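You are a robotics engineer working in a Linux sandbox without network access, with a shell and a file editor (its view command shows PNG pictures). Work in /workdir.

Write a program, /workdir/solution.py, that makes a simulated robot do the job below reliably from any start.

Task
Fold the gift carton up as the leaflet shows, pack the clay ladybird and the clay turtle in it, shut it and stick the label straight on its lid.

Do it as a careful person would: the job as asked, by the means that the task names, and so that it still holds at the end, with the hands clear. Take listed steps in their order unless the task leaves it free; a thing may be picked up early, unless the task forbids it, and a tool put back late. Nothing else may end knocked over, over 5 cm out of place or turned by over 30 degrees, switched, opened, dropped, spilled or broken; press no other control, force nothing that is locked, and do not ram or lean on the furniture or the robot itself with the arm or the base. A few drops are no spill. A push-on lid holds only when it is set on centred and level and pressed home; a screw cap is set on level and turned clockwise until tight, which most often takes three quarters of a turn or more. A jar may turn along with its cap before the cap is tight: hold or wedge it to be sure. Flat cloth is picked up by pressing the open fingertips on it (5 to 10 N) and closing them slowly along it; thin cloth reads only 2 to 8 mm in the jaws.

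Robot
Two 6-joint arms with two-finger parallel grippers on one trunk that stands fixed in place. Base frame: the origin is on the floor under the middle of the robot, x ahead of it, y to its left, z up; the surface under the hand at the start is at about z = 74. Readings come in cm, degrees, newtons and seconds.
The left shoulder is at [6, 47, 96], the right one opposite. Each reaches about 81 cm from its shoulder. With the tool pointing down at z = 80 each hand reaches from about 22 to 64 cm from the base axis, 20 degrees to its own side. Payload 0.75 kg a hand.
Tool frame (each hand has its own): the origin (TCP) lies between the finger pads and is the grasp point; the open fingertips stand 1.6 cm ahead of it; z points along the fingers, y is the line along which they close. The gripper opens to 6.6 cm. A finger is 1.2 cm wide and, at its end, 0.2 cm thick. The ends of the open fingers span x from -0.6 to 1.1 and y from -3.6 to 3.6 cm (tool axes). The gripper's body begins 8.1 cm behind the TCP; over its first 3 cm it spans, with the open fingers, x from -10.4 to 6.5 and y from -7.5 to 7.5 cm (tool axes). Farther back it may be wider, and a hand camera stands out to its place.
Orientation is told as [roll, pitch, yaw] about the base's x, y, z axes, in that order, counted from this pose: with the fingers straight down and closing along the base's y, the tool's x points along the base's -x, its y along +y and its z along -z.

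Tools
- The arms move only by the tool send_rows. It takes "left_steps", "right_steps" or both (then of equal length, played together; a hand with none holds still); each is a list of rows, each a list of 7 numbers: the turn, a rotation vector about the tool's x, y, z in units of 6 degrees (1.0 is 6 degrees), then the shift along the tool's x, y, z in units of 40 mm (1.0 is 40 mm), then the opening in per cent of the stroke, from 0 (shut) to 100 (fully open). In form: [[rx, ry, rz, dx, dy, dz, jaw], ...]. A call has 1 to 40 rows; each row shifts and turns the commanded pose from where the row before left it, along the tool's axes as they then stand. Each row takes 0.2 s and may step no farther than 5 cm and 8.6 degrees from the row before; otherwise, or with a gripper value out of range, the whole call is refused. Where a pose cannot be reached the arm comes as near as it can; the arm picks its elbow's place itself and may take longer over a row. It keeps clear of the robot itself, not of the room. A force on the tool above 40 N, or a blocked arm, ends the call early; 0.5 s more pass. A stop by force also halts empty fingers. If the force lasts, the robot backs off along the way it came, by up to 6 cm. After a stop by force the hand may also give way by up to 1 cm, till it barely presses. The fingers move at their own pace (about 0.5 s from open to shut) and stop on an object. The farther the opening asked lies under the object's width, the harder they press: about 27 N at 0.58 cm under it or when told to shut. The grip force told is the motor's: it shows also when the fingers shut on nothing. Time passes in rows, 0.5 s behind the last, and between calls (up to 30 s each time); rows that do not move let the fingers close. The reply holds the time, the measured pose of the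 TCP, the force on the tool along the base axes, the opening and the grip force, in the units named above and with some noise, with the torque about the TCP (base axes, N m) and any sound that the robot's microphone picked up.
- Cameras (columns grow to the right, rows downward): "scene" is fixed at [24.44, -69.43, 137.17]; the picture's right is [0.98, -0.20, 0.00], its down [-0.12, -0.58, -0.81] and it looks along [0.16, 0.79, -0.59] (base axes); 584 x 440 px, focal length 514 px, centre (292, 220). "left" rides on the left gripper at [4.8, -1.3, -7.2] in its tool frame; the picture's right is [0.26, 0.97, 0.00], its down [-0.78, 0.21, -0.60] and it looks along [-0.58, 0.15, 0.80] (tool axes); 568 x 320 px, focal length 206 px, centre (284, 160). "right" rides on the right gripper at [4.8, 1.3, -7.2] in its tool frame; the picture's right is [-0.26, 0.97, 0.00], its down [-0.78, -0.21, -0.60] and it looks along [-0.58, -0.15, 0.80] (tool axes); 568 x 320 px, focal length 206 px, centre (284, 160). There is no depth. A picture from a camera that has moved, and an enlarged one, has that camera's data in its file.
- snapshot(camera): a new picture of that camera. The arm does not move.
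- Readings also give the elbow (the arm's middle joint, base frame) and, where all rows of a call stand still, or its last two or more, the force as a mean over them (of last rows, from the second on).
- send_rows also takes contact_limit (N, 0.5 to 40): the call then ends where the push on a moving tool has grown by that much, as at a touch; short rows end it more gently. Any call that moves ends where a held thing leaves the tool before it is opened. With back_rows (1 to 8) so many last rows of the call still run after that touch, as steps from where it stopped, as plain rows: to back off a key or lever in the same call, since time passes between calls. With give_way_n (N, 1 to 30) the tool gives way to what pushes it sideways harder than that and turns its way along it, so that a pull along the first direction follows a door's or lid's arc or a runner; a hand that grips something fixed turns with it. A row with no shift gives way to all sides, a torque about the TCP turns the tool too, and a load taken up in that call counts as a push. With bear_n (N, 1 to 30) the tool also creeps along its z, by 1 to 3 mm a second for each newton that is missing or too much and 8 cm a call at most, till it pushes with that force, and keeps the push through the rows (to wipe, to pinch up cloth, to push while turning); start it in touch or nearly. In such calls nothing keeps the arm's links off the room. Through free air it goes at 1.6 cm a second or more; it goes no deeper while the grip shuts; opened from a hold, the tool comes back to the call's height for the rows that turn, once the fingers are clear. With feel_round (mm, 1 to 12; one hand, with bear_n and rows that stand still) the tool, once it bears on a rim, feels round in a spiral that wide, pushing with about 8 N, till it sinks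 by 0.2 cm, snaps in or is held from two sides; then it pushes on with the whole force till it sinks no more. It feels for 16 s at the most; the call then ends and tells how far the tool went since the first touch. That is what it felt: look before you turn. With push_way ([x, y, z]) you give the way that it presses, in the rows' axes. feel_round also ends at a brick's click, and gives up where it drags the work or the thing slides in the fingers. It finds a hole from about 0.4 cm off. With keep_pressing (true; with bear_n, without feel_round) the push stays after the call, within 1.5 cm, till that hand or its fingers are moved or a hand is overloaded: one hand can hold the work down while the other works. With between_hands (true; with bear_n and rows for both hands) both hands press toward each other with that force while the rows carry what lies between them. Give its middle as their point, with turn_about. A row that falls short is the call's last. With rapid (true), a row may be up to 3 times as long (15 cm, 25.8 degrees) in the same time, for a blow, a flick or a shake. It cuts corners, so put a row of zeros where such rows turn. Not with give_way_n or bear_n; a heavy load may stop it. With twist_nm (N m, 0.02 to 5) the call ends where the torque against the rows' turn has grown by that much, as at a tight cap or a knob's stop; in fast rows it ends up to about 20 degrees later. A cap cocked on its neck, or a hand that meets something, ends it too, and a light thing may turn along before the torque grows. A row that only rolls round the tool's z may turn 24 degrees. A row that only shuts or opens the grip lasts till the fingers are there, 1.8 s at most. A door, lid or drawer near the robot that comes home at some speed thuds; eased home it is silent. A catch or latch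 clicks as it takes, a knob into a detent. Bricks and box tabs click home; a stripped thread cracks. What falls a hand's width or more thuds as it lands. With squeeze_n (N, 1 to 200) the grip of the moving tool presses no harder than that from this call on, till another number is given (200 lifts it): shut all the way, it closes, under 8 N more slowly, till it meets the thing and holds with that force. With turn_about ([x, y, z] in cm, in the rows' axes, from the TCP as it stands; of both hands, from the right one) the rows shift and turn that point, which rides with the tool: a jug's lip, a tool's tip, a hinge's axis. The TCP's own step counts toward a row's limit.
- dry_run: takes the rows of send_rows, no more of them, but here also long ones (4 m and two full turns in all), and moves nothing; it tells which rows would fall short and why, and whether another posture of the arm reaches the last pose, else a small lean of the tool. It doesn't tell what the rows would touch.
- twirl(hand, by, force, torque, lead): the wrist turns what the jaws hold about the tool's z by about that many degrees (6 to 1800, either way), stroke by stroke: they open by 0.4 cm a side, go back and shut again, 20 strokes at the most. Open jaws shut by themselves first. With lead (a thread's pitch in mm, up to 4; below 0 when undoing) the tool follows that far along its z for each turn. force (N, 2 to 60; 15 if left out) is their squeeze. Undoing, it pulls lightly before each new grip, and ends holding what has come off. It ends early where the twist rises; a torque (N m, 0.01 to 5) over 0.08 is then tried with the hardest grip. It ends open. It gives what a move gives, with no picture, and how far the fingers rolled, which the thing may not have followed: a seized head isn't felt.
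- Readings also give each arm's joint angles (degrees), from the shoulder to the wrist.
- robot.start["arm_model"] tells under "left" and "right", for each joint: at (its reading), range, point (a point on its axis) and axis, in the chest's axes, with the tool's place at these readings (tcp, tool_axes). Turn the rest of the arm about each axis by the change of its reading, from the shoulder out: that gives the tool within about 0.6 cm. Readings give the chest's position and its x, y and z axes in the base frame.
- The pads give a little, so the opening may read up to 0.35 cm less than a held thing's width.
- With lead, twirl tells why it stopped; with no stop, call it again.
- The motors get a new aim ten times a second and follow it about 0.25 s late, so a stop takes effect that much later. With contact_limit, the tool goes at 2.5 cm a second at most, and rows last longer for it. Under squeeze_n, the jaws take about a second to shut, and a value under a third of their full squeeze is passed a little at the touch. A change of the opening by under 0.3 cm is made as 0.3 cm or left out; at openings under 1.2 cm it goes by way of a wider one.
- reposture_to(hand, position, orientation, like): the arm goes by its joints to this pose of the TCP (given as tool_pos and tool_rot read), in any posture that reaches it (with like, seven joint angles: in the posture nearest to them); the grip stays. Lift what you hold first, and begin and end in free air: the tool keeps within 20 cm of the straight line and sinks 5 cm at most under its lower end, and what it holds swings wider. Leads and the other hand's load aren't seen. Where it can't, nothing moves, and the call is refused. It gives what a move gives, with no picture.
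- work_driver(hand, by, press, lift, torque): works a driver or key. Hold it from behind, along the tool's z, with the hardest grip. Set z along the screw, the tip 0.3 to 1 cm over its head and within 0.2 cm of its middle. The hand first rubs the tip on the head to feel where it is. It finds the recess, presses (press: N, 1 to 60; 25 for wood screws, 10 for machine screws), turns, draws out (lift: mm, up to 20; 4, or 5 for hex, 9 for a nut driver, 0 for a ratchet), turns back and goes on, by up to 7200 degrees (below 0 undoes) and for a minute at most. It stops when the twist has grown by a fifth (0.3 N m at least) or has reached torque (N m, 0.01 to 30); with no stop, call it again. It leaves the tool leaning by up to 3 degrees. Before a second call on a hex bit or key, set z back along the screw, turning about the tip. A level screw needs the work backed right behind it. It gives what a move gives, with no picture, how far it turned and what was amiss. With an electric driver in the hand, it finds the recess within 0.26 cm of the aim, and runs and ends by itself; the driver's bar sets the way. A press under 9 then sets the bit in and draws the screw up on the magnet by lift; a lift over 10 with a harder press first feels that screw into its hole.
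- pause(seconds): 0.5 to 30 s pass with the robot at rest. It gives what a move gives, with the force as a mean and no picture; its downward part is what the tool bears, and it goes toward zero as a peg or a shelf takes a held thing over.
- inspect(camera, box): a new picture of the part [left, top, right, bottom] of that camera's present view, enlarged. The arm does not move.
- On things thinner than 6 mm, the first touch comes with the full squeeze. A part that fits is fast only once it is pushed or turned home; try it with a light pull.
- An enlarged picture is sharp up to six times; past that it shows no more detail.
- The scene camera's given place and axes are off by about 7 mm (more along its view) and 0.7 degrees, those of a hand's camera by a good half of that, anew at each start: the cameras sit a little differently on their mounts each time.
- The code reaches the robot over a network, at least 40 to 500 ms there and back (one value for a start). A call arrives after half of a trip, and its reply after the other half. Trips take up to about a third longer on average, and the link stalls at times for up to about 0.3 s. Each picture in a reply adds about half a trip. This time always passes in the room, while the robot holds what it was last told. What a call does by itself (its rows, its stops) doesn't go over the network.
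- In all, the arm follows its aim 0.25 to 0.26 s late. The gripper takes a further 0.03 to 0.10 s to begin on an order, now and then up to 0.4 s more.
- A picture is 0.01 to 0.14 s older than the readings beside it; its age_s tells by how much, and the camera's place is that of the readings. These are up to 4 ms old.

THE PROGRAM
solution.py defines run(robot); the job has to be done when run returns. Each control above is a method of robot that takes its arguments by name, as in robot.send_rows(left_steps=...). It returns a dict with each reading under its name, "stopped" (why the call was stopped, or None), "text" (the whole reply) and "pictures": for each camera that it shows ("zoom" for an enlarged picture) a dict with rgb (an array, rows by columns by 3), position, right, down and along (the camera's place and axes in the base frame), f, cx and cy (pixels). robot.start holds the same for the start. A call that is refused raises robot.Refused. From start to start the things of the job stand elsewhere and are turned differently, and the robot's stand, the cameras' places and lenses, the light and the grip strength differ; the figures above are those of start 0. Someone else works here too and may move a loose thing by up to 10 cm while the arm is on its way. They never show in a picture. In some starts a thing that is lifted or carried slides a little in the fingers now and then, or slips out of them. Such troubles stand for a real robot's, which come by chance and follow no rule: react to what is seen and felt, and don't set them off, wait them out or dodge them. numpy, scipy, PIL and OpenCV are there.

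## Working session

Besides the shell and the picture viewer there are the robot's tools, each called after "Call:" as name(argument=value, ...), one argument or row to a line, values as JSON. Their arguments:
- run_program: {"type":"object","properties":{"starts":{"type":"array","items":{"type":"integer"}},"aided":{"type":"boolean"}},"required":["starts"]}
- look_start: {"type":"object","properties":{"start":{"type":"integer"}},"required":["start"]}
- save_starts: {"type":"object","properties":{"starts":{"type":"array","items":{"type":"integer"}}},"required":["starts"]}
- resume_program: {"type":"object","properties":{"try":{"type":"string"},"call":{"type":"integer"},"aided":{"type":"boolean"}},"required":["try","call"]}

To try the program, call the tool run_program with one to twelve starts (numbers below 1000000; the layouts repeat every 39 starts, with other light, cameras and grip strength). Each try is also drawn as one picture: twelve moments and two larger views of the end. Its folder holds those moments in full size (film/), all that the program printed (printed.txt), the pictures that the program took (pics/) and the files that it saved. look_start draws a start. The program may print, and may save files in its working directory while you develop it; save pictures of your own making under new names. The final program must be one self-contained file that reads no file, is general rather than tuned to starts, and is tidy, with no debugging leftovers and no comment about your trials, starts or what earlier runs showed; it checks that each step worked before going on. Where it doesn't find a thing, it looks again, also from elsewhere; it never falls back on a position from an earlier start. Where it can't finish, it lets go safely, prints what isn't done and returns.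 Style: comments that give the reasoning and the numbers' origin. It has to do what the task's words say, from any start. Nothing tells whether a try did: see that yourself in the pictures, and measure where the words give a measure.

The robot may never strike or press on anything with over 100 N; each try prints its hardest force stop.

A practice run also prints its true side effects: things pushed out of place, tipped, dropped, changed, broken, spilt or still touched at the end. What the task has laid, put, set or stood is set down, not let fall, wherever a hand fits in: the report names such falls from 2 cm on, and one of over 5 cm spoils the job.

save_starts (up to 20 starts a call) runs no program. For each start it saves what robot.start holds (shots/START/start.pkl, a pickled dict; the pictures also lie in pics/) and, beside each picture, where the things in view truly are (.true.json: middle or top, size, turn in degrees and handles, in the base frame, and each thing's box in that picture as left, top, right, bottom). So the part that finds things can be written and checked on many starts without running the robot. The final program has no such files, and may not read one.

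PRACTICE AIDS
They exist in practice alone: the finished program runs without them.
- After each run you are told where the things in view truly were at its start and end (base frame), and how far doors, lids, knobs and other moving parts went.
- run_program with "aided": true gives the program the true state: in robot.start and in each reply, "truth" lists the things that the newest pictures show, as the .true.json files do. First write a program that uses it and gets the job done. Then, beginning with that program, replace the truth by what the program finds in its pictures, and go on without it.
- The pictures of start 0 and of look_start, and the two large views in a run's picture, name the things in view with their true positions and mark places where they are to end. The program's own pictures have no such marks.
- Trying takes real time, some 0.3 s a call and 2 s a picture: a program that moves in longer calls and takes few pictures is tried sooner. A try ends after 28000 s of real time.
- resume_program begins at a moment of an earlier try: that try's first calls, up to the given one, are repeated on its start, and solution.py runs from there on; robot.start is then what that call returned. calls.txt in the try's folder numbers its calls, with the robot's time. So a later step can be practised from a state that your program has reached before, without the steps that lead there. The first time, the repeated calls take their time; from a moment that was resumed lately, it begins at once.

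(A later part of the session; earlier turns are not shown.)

View /workdir/dev/m0.png

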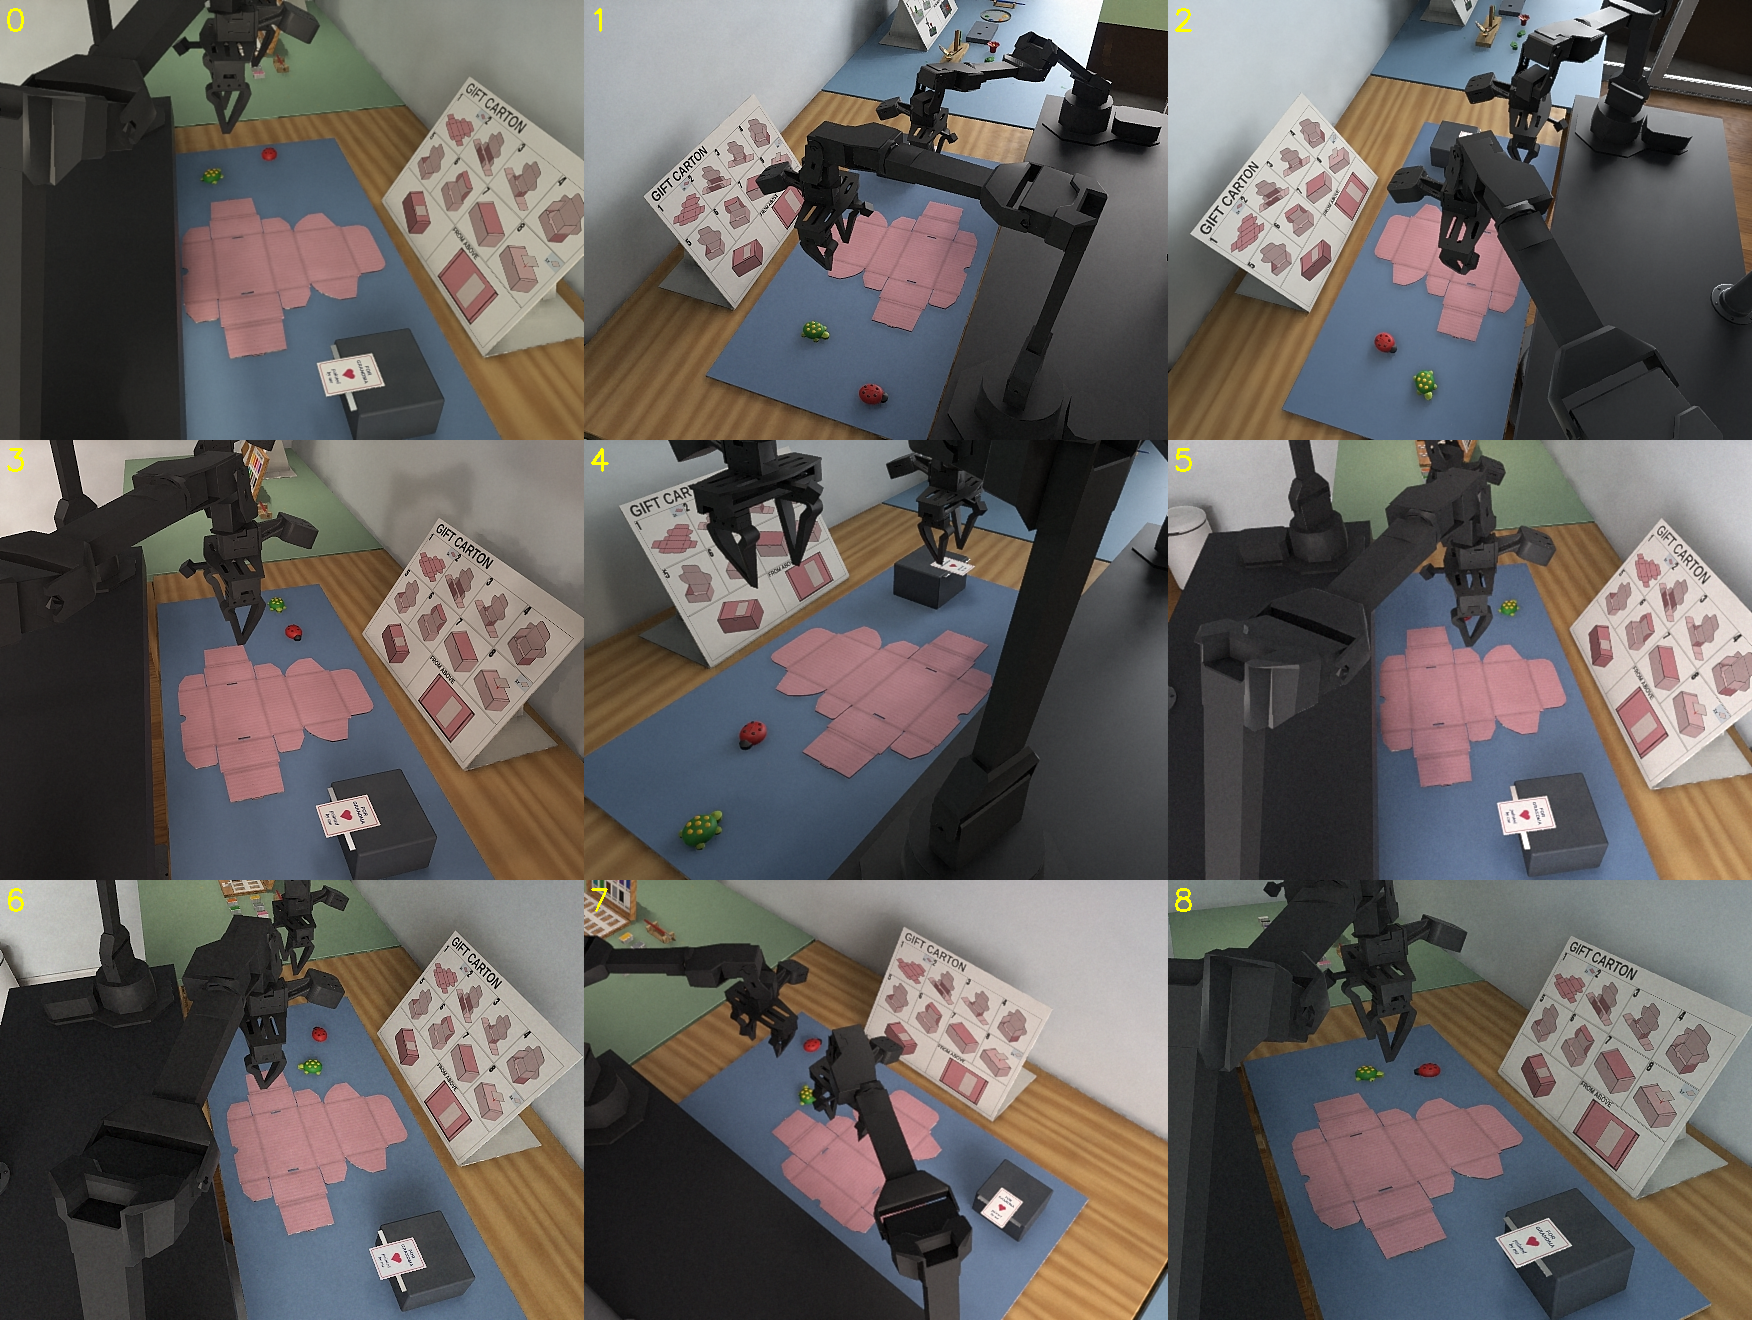

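```bash
cd /workdir; cat > solution.py <<'E'
import numpy as np, json
def run(robot):
    print([m for m in dir(robot) if not m.startswith('_')])
    for t in robot.start.get('truth',[]): print(t)
    for box in ([395,50,495,140],[480,70,584,160],[350,110,460,210],[440,130,560,230],[380,190,500,300],[120,200,260,310],[120,290,260,390],[220,210,360,320],[315,320,415,400]):
        r=robot.inspect(camera='scene',box=box)
        print(r['pictures']['zoom']['rgb'].shape, r.keys())
    print(r['text'])
E
python3 - <<'E'
import json
seen={}
for s in range(40):
    T={}
    for c in ['scene','left','right']:
        for t in json.load(open(f'shots/{s}/pics/000_{c}.true.json'))['things']: T[t['name']]=t
    if s in (22,27,29,30,31,36,37,38,17,20,7,14):
      for k in T:
        if k not in seen:
            seen[k]=1; print(s,T['gift carton']['centre'],T[k])
E
```

```text
7 [34.0, -2.0, 74.7] {'name': 'gift carton', 'centre': [34.0, -2.0, 74.7], 'size': [16.6, 9.8, 0.3], 'yaw': -90.0, 'tilt': 0, 'foot_top_z': [74.6, 74.9], 'box': [277, 37, 380, 120]}
7 [34.0, -2.0, 74.7] {'name': 'clay ladybird', 'centre': [55.7, 30.5, 75.5], 'size': [5.4, 3.8, 1.8], 'yaw': -11.0, 'tilt': 0, 'foot_top_z': [74.6, 76.4]}
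7 [34.0, -2.0, 74.7] {'name': 'gift carton inside', 'top': [34.4, -2.0, 74.9], 'size': [12.2, 7.1], 'yaw': -90.0}
7 [34.0, -2.0, 74.7] {'name': 'clay turtle', 'centre': [42.9, 20.2, 75.5], 'size': [5.8, 4.2, 1.8], 'yaw': 55.0, 'tilt': 0, 'foot_top_z': [74.6, 76.4], 'box': [440, 82, 475, 110]}
7 [34.0, -2.0, 74.7] {'name': 'label', 'centre': [44.5, -34.0, 82.1], 'size': [5.0, 7.5, 0.0], 'yaw': -90.0, 'tilt': 0, 'foot_top_z': [82.1, 82.2]}
7 [34.0, -2.0, 74.7] {'name': 'gift carton right front ear', 'centre': [26.3, -12.1, 74.7], 'handles': [[26.7, -13.7, 74.7]], 'moves': 'turns', 'axis': [-1.0, 0.0, 0.0], 'pivot': [26.1, -10.0, 74.7], 'now': -0.0, 'shut_open': [90.0, 0.0], 'box': [246, 31, 279, 73]}
7 [34.0, -2.0, 74.7] {'name': 'gift carton left inner wall', 'centre': [34.0, 15.8, 74.7], 'handles': [[34.0, 17.9, 74.7]], 'moves': 'turns', 'axis': [1.0, 0.0, 0.0], 'pivot': [34.0, 12.9, 74.7], 'now': -0.0, 'shut_open': [90.0, 0.0], 'box': [418, 15, 463, 85]}
7 [34.0, -2.0, 74.7] {'name': 'gift carton left wall top', 'centre': [34.0, 12.6, 74.7], 'moves': 'turns', 'axis': [1.0, 0.0, 0.0], 'pivot': [34.0, 12.2, 74.7], 'now': -0.0, 'shut_open': [90.0, 0.0], 'box': [415, 25, 422, 86]}
7 [34.0, -2.0, 74.7] {'name': 'gift carton front wall', 'centre': [26.2, -2.0, 74.7], 'moves': 'turns', 'axis': [0.0, 1.0, 0.0], 'pivot': [29.1, -2.0, 74.7], 'now': 0.0, 'shut_open': [90.0, 0.0], 'box': [268, 0, 376, 68]}
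7 [34.0, -2.0, 74.7] {'name': 'gift carton right outer wall', 'centre': [34.0, -13.3, 74.7], 'moves': 'turns', 'axis': [-1.0, 0.0, 0.0], 'pivot': [34.0, -10.3, 74.7], 'now': 0.0, 'shut_open': [90.0, 0.0], 'box': [245, 68, 292, 128]}
7 [34.0, -2.0, 74.7] {'name': 'gift carton left outer wall', 'centre': [34.0, 9.3, 74.7], 'moves': 'turns', 'axis': [1.0, 0.0, 0.0], 'pivot': [34.0, 6.3, 74.7], 'now': 0.0, 'shut_open': [90.0, 0.0], 'box': [377, 24, 418, 97]}
7 [34.0, -2.0, 74.7] {'name': 'gift carton right wall top', 'centre': [34.0, -16.6, 74.7], 'moves': 'turns', 'axis': [-1.0, 0.0, 0.0], 'pivot': [34.0, -16.2, 74.7], 'now': -0.0, 'shut_open': [90.0, 0.0], 'box': [243, 80, 263, 127]}
7 [34.0, -2.0, 74.7] {'name': 'gift carton left front ear', 'centre': [26.3, 8.1, 74.7], 'handles': [[26.7, 9.7, 74.7]], 'moves': 'turns', 'axis': [1.0, 0.0, 0.0], 'pivot': [26.1, 6.0, 74.7], 'now': -0.0, 'shut_open': [90.0, 0.0], 'box': [374, 0, 407, 35]}
7 [34.0, -2.0, 74.7] {'name': 'gift carton right inner wall', 'centre': [34.0, -19.8, 74.7], 'handles': [[34.0, -21.9, 74.7]], 'moves': 'turns', 'axis': [-1.0, 0.0, 0.0], 'pivot': [34.0, -16.9, 74.7], 'now': -0.0, 'shut_open': [90.0, 0.0], 'box': [215, 81, 260, 133]}
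7 [34.0, -2.0, 74.7] {'name': 'gift carton left back ear', 'centre': [41.7, 8.1, 74.7], 'handles': [[41.3, 9.7, 74.7]], 'moves': 'turns', 'axis': [1.0, 0.0, 0.0], 'pivot': [41.9, 6.0, 74.7], 'now': 0.0, 'shut_open': [90.0, 0.0], 'box': [378, 93, 404, 110]}
7 [34.0, -2.0, 74.7] {'name': 'gift carton right back ear', 'centre': [41.7, -12.1, 74.7], 'handles': [[41.3, -13.7, 74.7]], 'moves': 'turns', 'axis': [-1.0, 0.0, 0.0], 'pivot': [41.9, -10.0, 74.7], 'now': 0.0, 'shut_open': [90.0, 0.0], 'box': [273, 121, 300, 146]}
14 [34.0, 3.0, 74.7] {'name': 'gift carton left lid wing', 'centre': [49.5, 12.3, 74.7], 'handles': [[50.5, 14.4, 74.7]], 'moves': 'turns', 'axis': [1.0, 0.0, 0.0], 'pivot': [49.4, 10.2, 74.7], 'now': 0.0, 'shut_open': [90.0, 0.0]}
17 [34.0, 13.0, 74.7] {'name': 'gift carton right lid wing', 'centre': [49.5, 3.7, 74.7], 'handles': [[50.5, 1.6, 74.7]], 'moves': 'turns', 'axis': [-1.0, 0.0, 0.0], 'pivot': [49.4, 5.8, 74.7], 'now': 0.0, 'shut_open': [90.0, 0.0], 'box': [319, 123, 352, 168]}
17 [34.0, 13.0, 74.7] {'name': 'gift carton back wall', 'centre': [41.9, 13.0, 74.7], 'moves': 'turns', 'axis': [0.0, -1.0, 0.0], 'pivot': [38.9, 13.0, 74.7], 'now': -0.0, 'shut_open': [90.0, 0.0], 'box': [337, 49, 467, 123]}
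17 [34.0, 13.0, 74.7] {'name': 'blue craft board', 'centre': [41.5, 13.0, 74.3], 'size': [88.0, 43.0, 0.6], 'yaw': -90.0, 'tilt': 0, 'foot_top_z': [74.0, 74.6], 'box': [0, 0, 568, 225]}
22 [29.0, 13.0, 74.7] {'name': 'gift carton lid', 'centre': [44.5, 13.0, 74.7], 'moves': 'turns', 'axis': [0.0, -1.0, 0.0], 'pivot': [39.8, 13.0, 74.7], 'now': -0.0, 'shut_open': [90.0, 0.0], 'box': [326, 122, 376, 175]}
27 [29.0, 13.0, 74.7] {'name': 'label feeder', 'centre': [44.1, -19.0, 78.3], 'size': [12.0, 11.8, 7.5], 'yaw': -90.0, 'tilt': 0, 'foot_top_z': [74.6, 82.1], 'box': [121, 100, 246, 196]}
30 [29.0, -2.0, 74.7] {'name': 'gift carton tuck flap', 'centre': [51.9, -2.0, 74.7], 'handles': [[53.7, -2.0, 74.7]], 'moves': 'turns', 'axis': [0.0, -1.0, 0.0], 'pivot': [49.3, -2.0, 74.7], 'now': -0.0, 'shut_open': [90.0, 0.0], 'box': [335, 87, 431, 135]}
```

Call:
run_program(
  starts=[8],
  aided=true,
)

```text
start 8: the program ran to its end; ended at 3 s after 9 calls; force stops 0; side effects: none; picture: runs/003_start8/film.png
truly, at the start (base frame, cm): gift carton middle [33.7, 5.8, 74.7], turned -90.0 degrees; clay ladybird middle [53.0, 28.3, 75.5], turned 159.0 degrees; gift carton inside top [34.1, 5.8, 74.9], turned -90.0 degrees; clay turtle middle [42.0, 32.2, 75.5], turned -28.0 degrees; label middle [44.3, -26.2, 82.1], turned -90.0 degrees; gift carton right outer wall middle [33.7, -5.5, 74.7], turned to 0.0 degrees (shut 90.0, open 0.0); gift carton right wall top middle [33.7, -8.8, 74.7], turned to -0.0 degrees (shut 90.0, open 0.0); gift carton right back ear middle [41.4, -4.3, 74.7], turned to 0.0 degrees (shut 90.0, open 0.0); gift carton right inner wall middle [33.7, -12.0, 74.7], turned to -0.0 degrees (shut 90.0, open 0.0); gift carton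 right front ear middle [26.0, -4.4, 74.7], turned to -0.0 degrees (shut 90.0, open 0.0); gift carton back wall middle [41.5, 5.8, 74.7], turned to -0.0 degrees (shut 90.0, open 0.0); blue craft board middle [41.2, 5.8, 74.3], turned -90.0 degrees; gift carton front wall middle [25.8, 5.8, 74.7], turned to 0.0 degrees (shut 90.0, open 0.0); gift carton right lid wing middle [49.2, -3.5, 74.7], turned to 0.0 degrees (shut 90.0, open 0.0); gift carton left inner wall middle [33.6, 23.6, 74.7], turned to -0.0 degrees (shut 90.0, open 0.0); gift carton lid middle [49.2, 5.8, 74.7], turned to -0.0 degrees (shut 90.0, open 0.0)
truly, at the end (base frame, cm): gift carton middle [33.7, 5.8, 74.7], turned -90.0 degrees; clay ladybird middle [53.0, 28.3, 75.5], turned 159.0 degrees; gift carton inside top [34.1, 5.8, 74.9], turned -90.0 degrees; clay turtle middle [42.0, 32.2, 75.5], turned -28.0 degrees; label middle [44.3, -26.2, 82.1], turned -90.0 degrees; gift carton right outer wall middle [33.7, -5.5, 74.7], turned to 0.0 degrees (shut 90.0, open 0.0); gift carton right wall top middle [33.7, -8.8, 74.7], turned to -0.0 degrees (shut 90.0, open 0.0); gift carton right back ear middle [41.4, -4.3, 74.7], turned to 0.0 degrees (shut 90.0, open 0.0); gift carton right inner wall middle [33.7, -12.0, 74.7], turned to -0.0 degrees (shut 90.0, open 0.0); gift carton right front ear middle [26.0, -4.4, 74.7], turned to -0.0 degrees (shut 90.0, open 0.0); gift carton back wall middle [41.5, 5.8, 74.7], turned to -0.0 degrees (shut 90.0, open 0.0); blue craft board middle [41.2, 5.8, 74.3], turned -90.0 degrees; gift carton front wall middle [25.8, 5.8, 74.7], turned to 0.0 degrees (shut 90.0, open 0.0); gift carton right lid wing middle [49.2, -3.5, 74.7], turned to 0.0 degrees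 (shut 90.0, open 0.0); gift carton left inner wall middle [33.6, 23.6, 74.7], turned to -0.0 degrees (shut 90.0, open 0.0); gift carton lid middle [49.2, 5.8, 74.7], turned to -0.0 degrees (shut 90.0, open 0.0)
truly, parts that move: gift carton right outer wall turns from 90 (shut) to 0 (open) degrees: 0 at the start, 0 to 0 on the way, 0 at the end; gift carton right wall top turns from 90 (shut) to 0 (open) degrees: -0 at the start, -0 to -0 on the way, -0 at the end; gift carton right back ear turns from 90 (shut) to 0 (open) degrees: 0 at the start, 0 to 0 on the way, 0 at the end; gift carton right inner wall turns from 90 (shut) to 0 (open) degrees: -0 at the start, -0 to -0 on the way, -0 at the end; gift carton right front ear turns from 90 (shut) to 0 (open) degrees: -0 at the start, -0 to -0 on the way, -0 at the end; gift carton back wall turns from 90 (shut) to 0 (open) degrees: -0 at the start, -0 to -0 on the way, -0 at the end; gift carton front wall turns from 90 (shut) to 0 (open) degrees: 0 at the start, 0 to 0 on the way, 0 at the end; gift carton right lid wing turns from 90 (shut) to 0 (open) degrees: 0 at the start, 0 to 0 on the way, 0 at the end
.1, 74.7]], 'moves': 'turns', 'axis': [-1.0, 0.0, 0.0], 'pivot': [33.7, -9.1, 74.7], 'now': -0.0, 'shut_open': [90.0, 0.0]}
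{'name': 'gift carton right front ear', 'centre': [26.0, -4.4, 74.7], 'handles': [[26.4, -5.9, 74.7]], 'moves': 'turns', 'axis': [-1.0, 0.0, 0.0], 'pivot': [25.8, -2.2, 74.7], 'now': -0.0, 'shut_open': [90.0, 0.0]}
{'name': 'gift carton back wall', 'centre': [41.5, 5.8, 74.7], 'moves': 'turns', 'axis': [0.0, -1.0, 0.0], 'pivot': [38.6, 5.8, 74.7], 'now': -0.0, 'shut_open': [90.0, 0.0]}
{'name': 'blue craft board', 'centre': [41.2, 5.8, 74.3], 'size': [88.0, 43.0, 0.6], 'yaw': -90.0, 'tilt': 0, 'foot_top_z': [74.0, 74.6]}
{'name': 'gift carton front wall', 'centre': [25.8, 5.8, 74.7], 'moves': 'turns', 'axis': [0.0, 1.0, 0.0], 'pivot': [28.8, 5.8, 74.7], 'now': 0.0, 'shut_open': [90.0, 0.0]}
{'name': 'gift carton right lid wing', 'centre': [49.2, -3.5, 74.7], 'handles': [[50.2, -5.6, 74.7]], 'moves': 'turns', 'axis': [-1.0, 0.0, 0.0], 'pivot': [49.1, -1.4, 74.7], 'now': 0.0, 'shut_open': [90.0, 0.0]}
{'name': 'gift carton left inner wall', 'centre': [33.6, 23.6, 74.7], 'handles': [[33.6, 25.7, 74.7]], 'moves': 'turns', 'axis': [1.0, 0.0, 0.0], 'pivot': [33.6, 20.7, 74.7], 'now': -0.0, 'shut_open': [90.0, 0.0]}
{'name': 'gift carton lid', 'centre': [49.2, 5.8, 74.7], 'moves': 'turns', 'axis': [0.0, -1.0, 0.0], 'pivot': [44.5, 5.8, 74.7], 'now': -0.0, 'shut_open': [90.0, 0.0]}
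(440, 584, 3) dict_keys(['stopped', 'text', '4.89 times; it has an f, cx and cy of its own', 'truth', 'pictures'])
(440, 584, 3) dict_keys(['stopped', 'text', '4.89 times; it has an f, cx and cy of its own', 'truth', 'pictures'])
(440, 584, 3) dict_keys(['stopped', 'text', '4.40 times; it has an f, cx and cy of its own', 'truth', 'pictures'])
(440, 584, 3) dict_keys(['stopped', 'text', '4.40 times; it has an f, cx and cy of its own', 'truth', 'pictures'])
(440, 584, 3) dict_keys(['stopped', 'text', '4.00 times; it has an f, cx and cy of its own', 'truth', 'pictures'])
(440, 584, 3) dict_keys(['stopped', 'text', '4.00 times; it has an f, cx and cy of its own', 'truth', 'pictures'])
(440, 584, 3) dict_keys(['stopped', 'text', '4.17 times; it has an f, cx and cy of its own', 'truth', 'pictures'])
(440, 584, 3) dict_keys(['stopped', 'text', '4.00 times; it has an f, cx and cy of its own', 'truth', 'pictures'])
(440, 584, 3) dict_keys(['stopped', 'text', '5.50 times; it has an f, cx and cy of its own', 'truth', 'pictures'])
5.50 times; it has an f, cx and cy of its own
```

```bash
cd /workdir; ls -R runs/003_start8 | head -60; head -3 runs/003_start8/printed.txt; cat runs/003_start8/calls.txt; cat > dev/tile.py <<'E'
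import sys, cv2, numpy as np, os
def tile(files, out, cols=3, scale=1.0):
    ims=[cv2.imread(f) for f in files]
    ims=[cv2.resize(i,None,fx=scale,fy=scale,interpolation=cv2.INTER_AREA if scale<1 else cv2.INTER_CUBIC) for i in ims]
    h=max(i.shape[0] for i in ims); w=max(i.shape[1] for i in ims)
    rows=(len(ims)+cols-1)//cols
    M=np.zeros((rows*h,cols*w,3),np.uint8)
    for k,i in enumerate(ims):
        r,c=divmod(k,cols); M[r*h:r*h+i.shape[0],c*w:c*w+i.shape[1]]=i
        cv2.putText(M,os.path.basename(files[k])[:-4],(c*w+4,r*h+16),0,0.5,(0,255,255),1)
    cv2.imwrite(out,M)
if __name__=='__main__':
    tile(sys.argv[4:],sys.argv[1],int(sys.argv[2]),float(sys.argv[3]))
E
python3 dev/tile.py dev/v.png 3 1 runs/003_start8/pics/*zoom*.png
```

```text
runs/003_start8:
calls.txt
film
film.png
pics
printed.txt
solution.py

runs/003_start8/film:
00_0s.png
01_0s.png
02_0s.png
03_0s.png
04_0s.png
05_0s.png
06_3s.png
07_3s.png
08_3s.png
09_3s.png
10_3s.png
11_3s.png

runs/003_start8/pics:
000_left.json
000_left.png
000_right.json
000_right.png
000_scene.json
000_scene.png
001_zoom.json
001_zoom.png
002_zoom.json
002_zoom.png
003_zoom.json
003_zoom.png
004_zoom.json
004_zoom.png
005_zoom.json
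005_zoom.png
006_zoom.json
006_zoom.png
007_zoom.json
007_zoom.png
008_zoom.json
008_zoom.png
009_zoom.json
009_zoom.png
['Refused', 'start']
{'name': 'gift carton', 'centre': [33.7, 5.8, 74.7], 'size': [16.6, 9.8, 0.3], 'yaw': -90.0, 'tilt': 0, 'foot_top_z': [74.6, 74.9]}
{'name': 'clay ladybird', 'centre': [53.0, 28.3, 75.5], 'size': [5.4, 3.8, 1.8], 'yaw': 159.0, 'tilt': 0, 'foot_top_z': [74.6, 76.4]}
1 0.1 s inspect
2 0.4 s inspect
3 0.8 s inspect
4 1.1 s inspect
5 1.4 s inspect
6 1.7 s inspect
7 2.0 s inspect
8 2.4 s inspect
9 2.7 s inspect
```

View /workdir/dev/v.png

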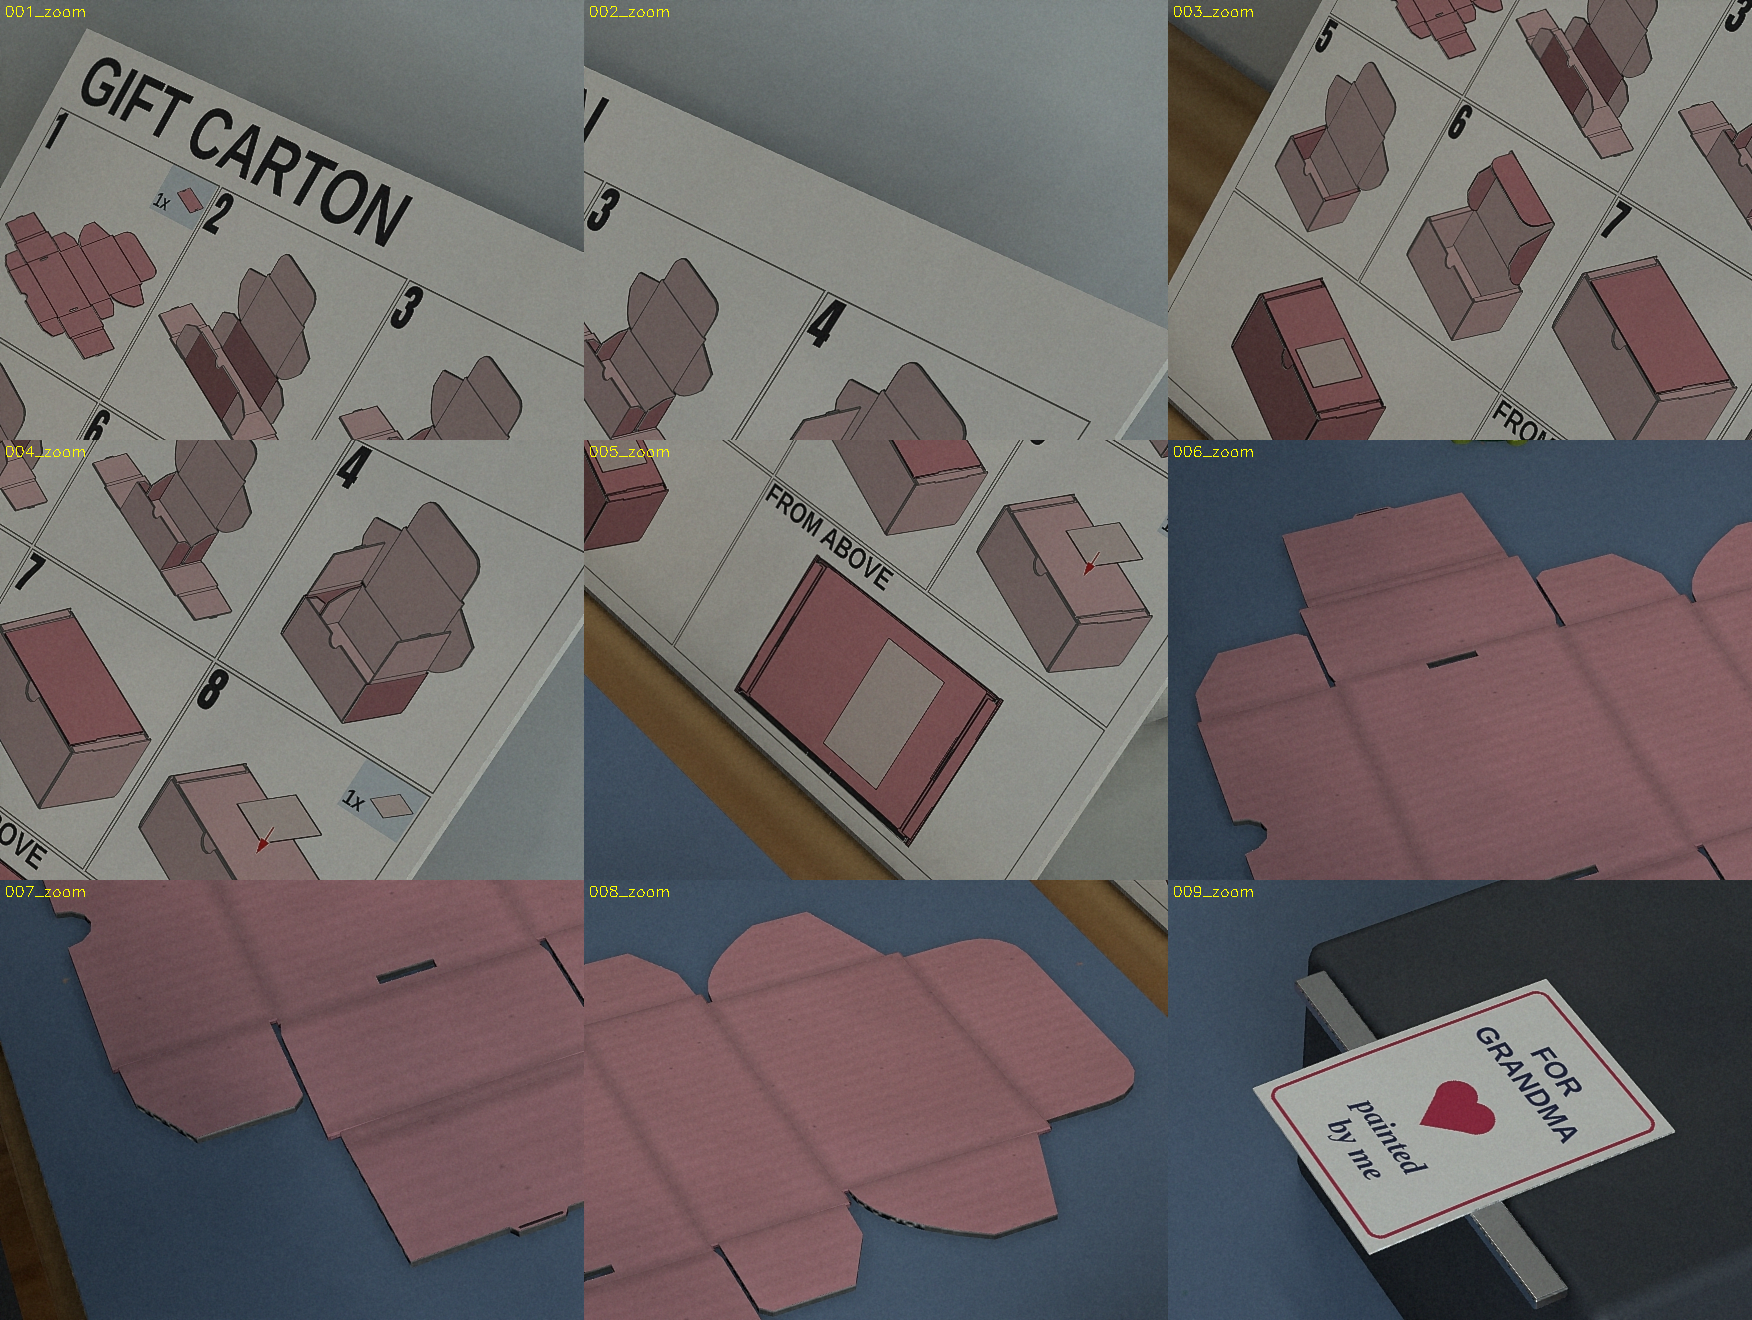

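```bash
cd /workdir
cat > solution.py <<'E'
import numpy as np, json, os, time
from scipy.spatial.transform import Rotation as Rot
def show(r,tag=''):
    print(tag, r['clock'], *[(r[h+'_tool_pos'],r[h+'_tool_rot'],r[h+'_ft_force'],r[h+'_finger_gap']) for h in ('left','right')], r['stopped'], list(r.get('pictures',{})), len(r.get('truth',[])))
def run(robot):
    print(os.getcwd(), os.listdir('.'))
    show(robot.start)
    Z=[0,0,0,0,0,0,100]
    t=time.time()
    r=robot.send_rows(left_steps=[Z],right_steps=[Z]); show(r); print(r['text'])
    for i in range(3):
        r=robot.send_rows(left_steps=[Z],right_steps=[Z]); show(r)
    for k in range(2):
      for d in ([0,0,1],[0,0,-1],[-1,0,0],[1,0,0],[0,1,0],[0,-1,0]):
        r=robot.send_rows(left_steps=[[0,0,0]+d+[100]]*2,right_steps=[[0,0,0]+d+[100]]*2); show(r,d)
    for i in range(8):
        r=robot.send_rows(left_steps=[[0,0,0,0,0,0.025,100]],right_steps=[[0,0,0,0.025,0,0,100]]); show(r,'1mm')
    for i in range(8):
        r=robot.send_rows(left_steps=[[0,0,0,0,0,-0.025,100]],right_steps=[[0,0,0,-0.025,0,0,100]]); show(r,'-1mm')
    r=robot.pause(seconds=2); show(r); print(r['text'])
    r=robot.dry_run(left_steps=[[0,0,0,-20,0,0,100]]); print(r)
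    r=robot.snapshot(camera='scene'); print(r.keys(), r['text'])
    print(time.time()-t)
E
```

```text
(no output)
```

Call:
run_program(
  starts=[8],
  aided=true,
)

```text
start 8: the program ran to its end; ended at 37 s after 35 calls; force stops 0; side effects: none; picture: runs/004_start8/film.png
truly, at the start (base frame, cm): gift carton middle [33.7, 5.8, 74.7], turned -90.0 degrees; clay ladybird middle [53.0, 28.3, 75.5], turned 159.0 degrees; gift carton inside top [34.1, 5.8, 74.9], turned -90.0 degrees; clay turtle middle [42.0, 32.2, 75.5], turned -28.0 degrees; label middle [44.3, -26.2, 82.1], turned -90.0 degrees; gift carton right outer wall middle [33.7, -5.5, 74.7], turned to 0.0 degrees (shut 90.0, open 0.0); gift carton right wall top middle [33.7, -8.8, 74.7], turned to -0.0 degrees (shut 90.0, open 0.0); gift carton right back ear middle [41.4, -4.3, 74.7], turned to 0.0 degrees (shut 90.0, open 0.0); gift carton right inner wall middle [33.7, -12.0, 74.7], turned to -0.0 degrees (shut 90.0, open 0.0); gift carton right front ear middle [26.0, -4.4, 74.7], turned to -0.0 degrees (shut 90.0, open 0.0); gift carton back wall middle [41.5, 5.8, 74.7], turned to -0.0 degrees (shut 90.0, open 0.0); blue craft board middle [41.2, 5.8, 74.3], turned -90.0 degrees; gift carton front wall middle [25.8, 5.8, 74.7], turned to 0.0 degrees (shut 90.0, open 0.0); gift carton right lid wing middle [49.2, -3.5, 74.7], turned to 0.0 degrees (shut 90.0, open 0.0); gift carton left inner wall middle [33.6, 23.6, 74.7], turned to -0.0 degrees (shut 90.0, open 0.0); gift carton lid middle [49.2, 5.8, 74.7], turned to -0.0 degrees (shut 90.0, open 0.0)
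truly, at the end (base frame, cm): gift carton middle [33.7, 5.8, 74.7], turned -90.0 degrees; clay ladybird middle [53.0, 28.3, 75.5], turned 159.0 degrees; gift carton inside top [34.1, 5.8, 74.9], turned -90.0 degrees; clay turtle middle [42.0, 32.2, 75.5], turned -28.0 degrees; label middle [44.3, -26.2, 82.1], turned -90.0 degrees; gift carton right outer wall middle [33.7, -5.5, 74.7], turned to 0.0 degrees (shut 90.0, open 0.0); gift carton right wall top middle [33.7, -8.8, 74.7], turned to -0.0 degrees (shut 90.0, open 0.0); gift carton right inner wall middle [33.7, -12.0, 74.7], turned to -0.0 degrees (shut 90.0, open 0.0); gift carton right front ear middle [26.0, -4.4, 74.7], turned to -0.0 degrees (shut 90.0, open 0.0); gift carton right back ear middle [41.4, -4.3, 74.7], turned to 0.0 degrees (shut 90.0, open 0.0); gift carton front wall middle [25.8, 5.8, 74.7], turned to 0.0 degrees (shut 90.0, open 0.0); gift carton back wall middle [41.5, 5.8, 74.7], turned to -0.0 degrees (shut 90.0, open 0.0); blue craft board middle [41.2, 5.8, 74.3], turned -90.0 degrees; gift carton left inner wall middle [33.6, 23.6, 74.7], turned to -0.0 degrees (shut 90.0, open 0.0); gift carton left wall top middle [33.6, 20.4, 74.7], turned to -0.0 degrees (shut 90.0, open 0.0); gift carton right lid wing middle [49.2, -3.5, 74.7], turned to 0.0 degrees (shut 90.0, open 0.0)
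truly, parts that move: gift carton right outer wall turns from 90 (shut) to 0 (open) degrees: 0 at the start, 0 to 0 on the way, 0 at the end; gift carton right wall top turns from 90 (shut) to 0 (open) degrees: -0 at the start, -0 to -0 on the way, -0 at the end; gift carton right back ear turns from 90 (shut) to 0 (open) degrees: 0 at the start, 0 to 0 on the way, 0 at the end; gift carton right inner wall turns from 90 (shut) to 0 (open) degrees: -0 at the start, -0 to -0 on the way, -0 at the end; gift carton right front ear turns from 90 (shut) to 0 (open) degrees: -0 at the start, -0 to -0 on the way, -0 at the end; gift carton back wall turns from 90 (shut) to 0 (open) degrees: -0 at the start, -0 to -0 on the way, -0 at the end; gift carton front wall turns from 90 (shut) to 0 (open) degrees: 0 at the start, 0 to 0 on the way, 0 at the end; gift carton right lid wing turns from 90 (shut) to 0 (open) degrees: 0 at the start, 0 to 0 on the way, 0 at the end
.2, 7.1], 'yaw': -90.0}, {'name': 'clay turtle', 'centre': [42.0, 32.2, 75.5], 'size': [5.8, 4.2, 1.8], 'yaw': -28.0, 'tilt': 0, 'foot_top_z': [74.6, 76.4]}, {'name': 'label', 'centre': [44.3, -26.2, 82.1], 'size': [5.0, 7.5, 0.0], 'yaw': -90.0, 'tilt': 0, 'foot_top_z': [82.1, 82.2]}, {'name': 'gift carton right outer wall', 'centre': [33.7, -5.5, 74.7], 'moves': 'turns', 'axis': [-1.0, 0.0, 0.0], 'pivot': [33.7, -2.6, 74.7], 'now': 0.0, 'shut_open': [90.0, 0.0]}, {'name': 'gift carton right wall top', 'centre': [33.7, -8.8, 74.7], 'moves': 'turns', 'axis': [-1.0, 0.0, 0.0], 'pivot': [33.7, -8.5, 74.7], 'now': -0.0, 'shut_open': [90.0, 0.0]}, {'name': 'gift carton right inner wall', 'centre': [33.7, -12.0, 74.7], 'handles': [[33.7, -14.1, 74.7]], 'moves': 'turns', 'axis': [-1.0, 0.0, 0.0], 'pivot': [33.7, -9.1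, 74.7], 'now': -0.0, 'shut_open': [90.0, 0.0]}, {'name': 'gift carton right front ear', 'centre': [26.0, -4.4, 74.7], 'handles': [[26.4, -5.9, 74.7]], 'moves': 'turns', 'axis': [-1.0, 0.0, 0.0], 'pivot': [25.8, -2.2, 74.7], 'now': -0.0, 'shut_open': [90.0, 0.0]}, {'name': 'gift carton right back ear', 'centre': [41.4, -4.3, 74.7], 'handles': [[41.0, -5.9, 74.7]], 'moves': 'turns', 'axis': [-1.0, 0.0, 0.0], 'pivot': [41.6, -2.2, 74.7], 'now': 0.0, 'shut_open': [90.0, 0.0]}, {'name': 'gift carton front wall', 'centre': [25.8, 5.8, 74.7], 'moves': 'turns', 'axis': [0.0, 1.0, 0.0], 'pivot': [28.8, 5.8, 74.7], 'now': 0.0, 'shut_open': [90.0, 0.0]}, {'name': 'gift carton back wall', 'centre': [41.5, 5.8, 74.7], 'moves': 'turns', 'axis': [0.0, -1.0, 0.0], 'pivot': [38.6, 5.8, 74.7], 'now': -0.0, 'shut_open': [90.0, 0.0]}, {'name': 'blue craft board', 'centre': [41.2, 5.8, 74.3], 'size': [88.0, 43.0, 0.6], 'yaw': -90.0, 'tilt': 0, 'foot_top_z': [74.0, 74.6]}, {'name': 'gift carton left inner wall', 'centre': [33.6, 23.6, 74.7], 'handles': [[33.6, 25.7, 74.7]], 'moves': 'turns', 'axis': [1.0, 0.0, 0.0], 'pivot': [33.6, 20.7, 74.7], 'now': -0.0, 'shut_open': [90.0, 0.0]}, {'name': 'gift carton left wall top', 'centre': [33.6, 20.4, 74.7], 'moves': 'turns', 'axis': [1.0, 0.0, 0.0], 'pivot': [33.6, 20.0, 74.7], 'now': -0.0, 'shut_open': [90.0, 0.0]}, {'name': 'gift carton right lid wing', 'centre': [49.2, -3.5, 74.7], 'handles': [[50.2, -5.6, 74.7]], 'moves': 'turns', 'axis': [-1.0, 0.0, 0.0], 'pivot': [49.1, -1.4, 74.7], 'now': 0.0, 'shut_open': [90.0, 0.0]}], 'pictures': {}}
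dict_keys(['stopped', 'text', 'taken', 'truth', 'pictures']) taken
25.191085815429688
```

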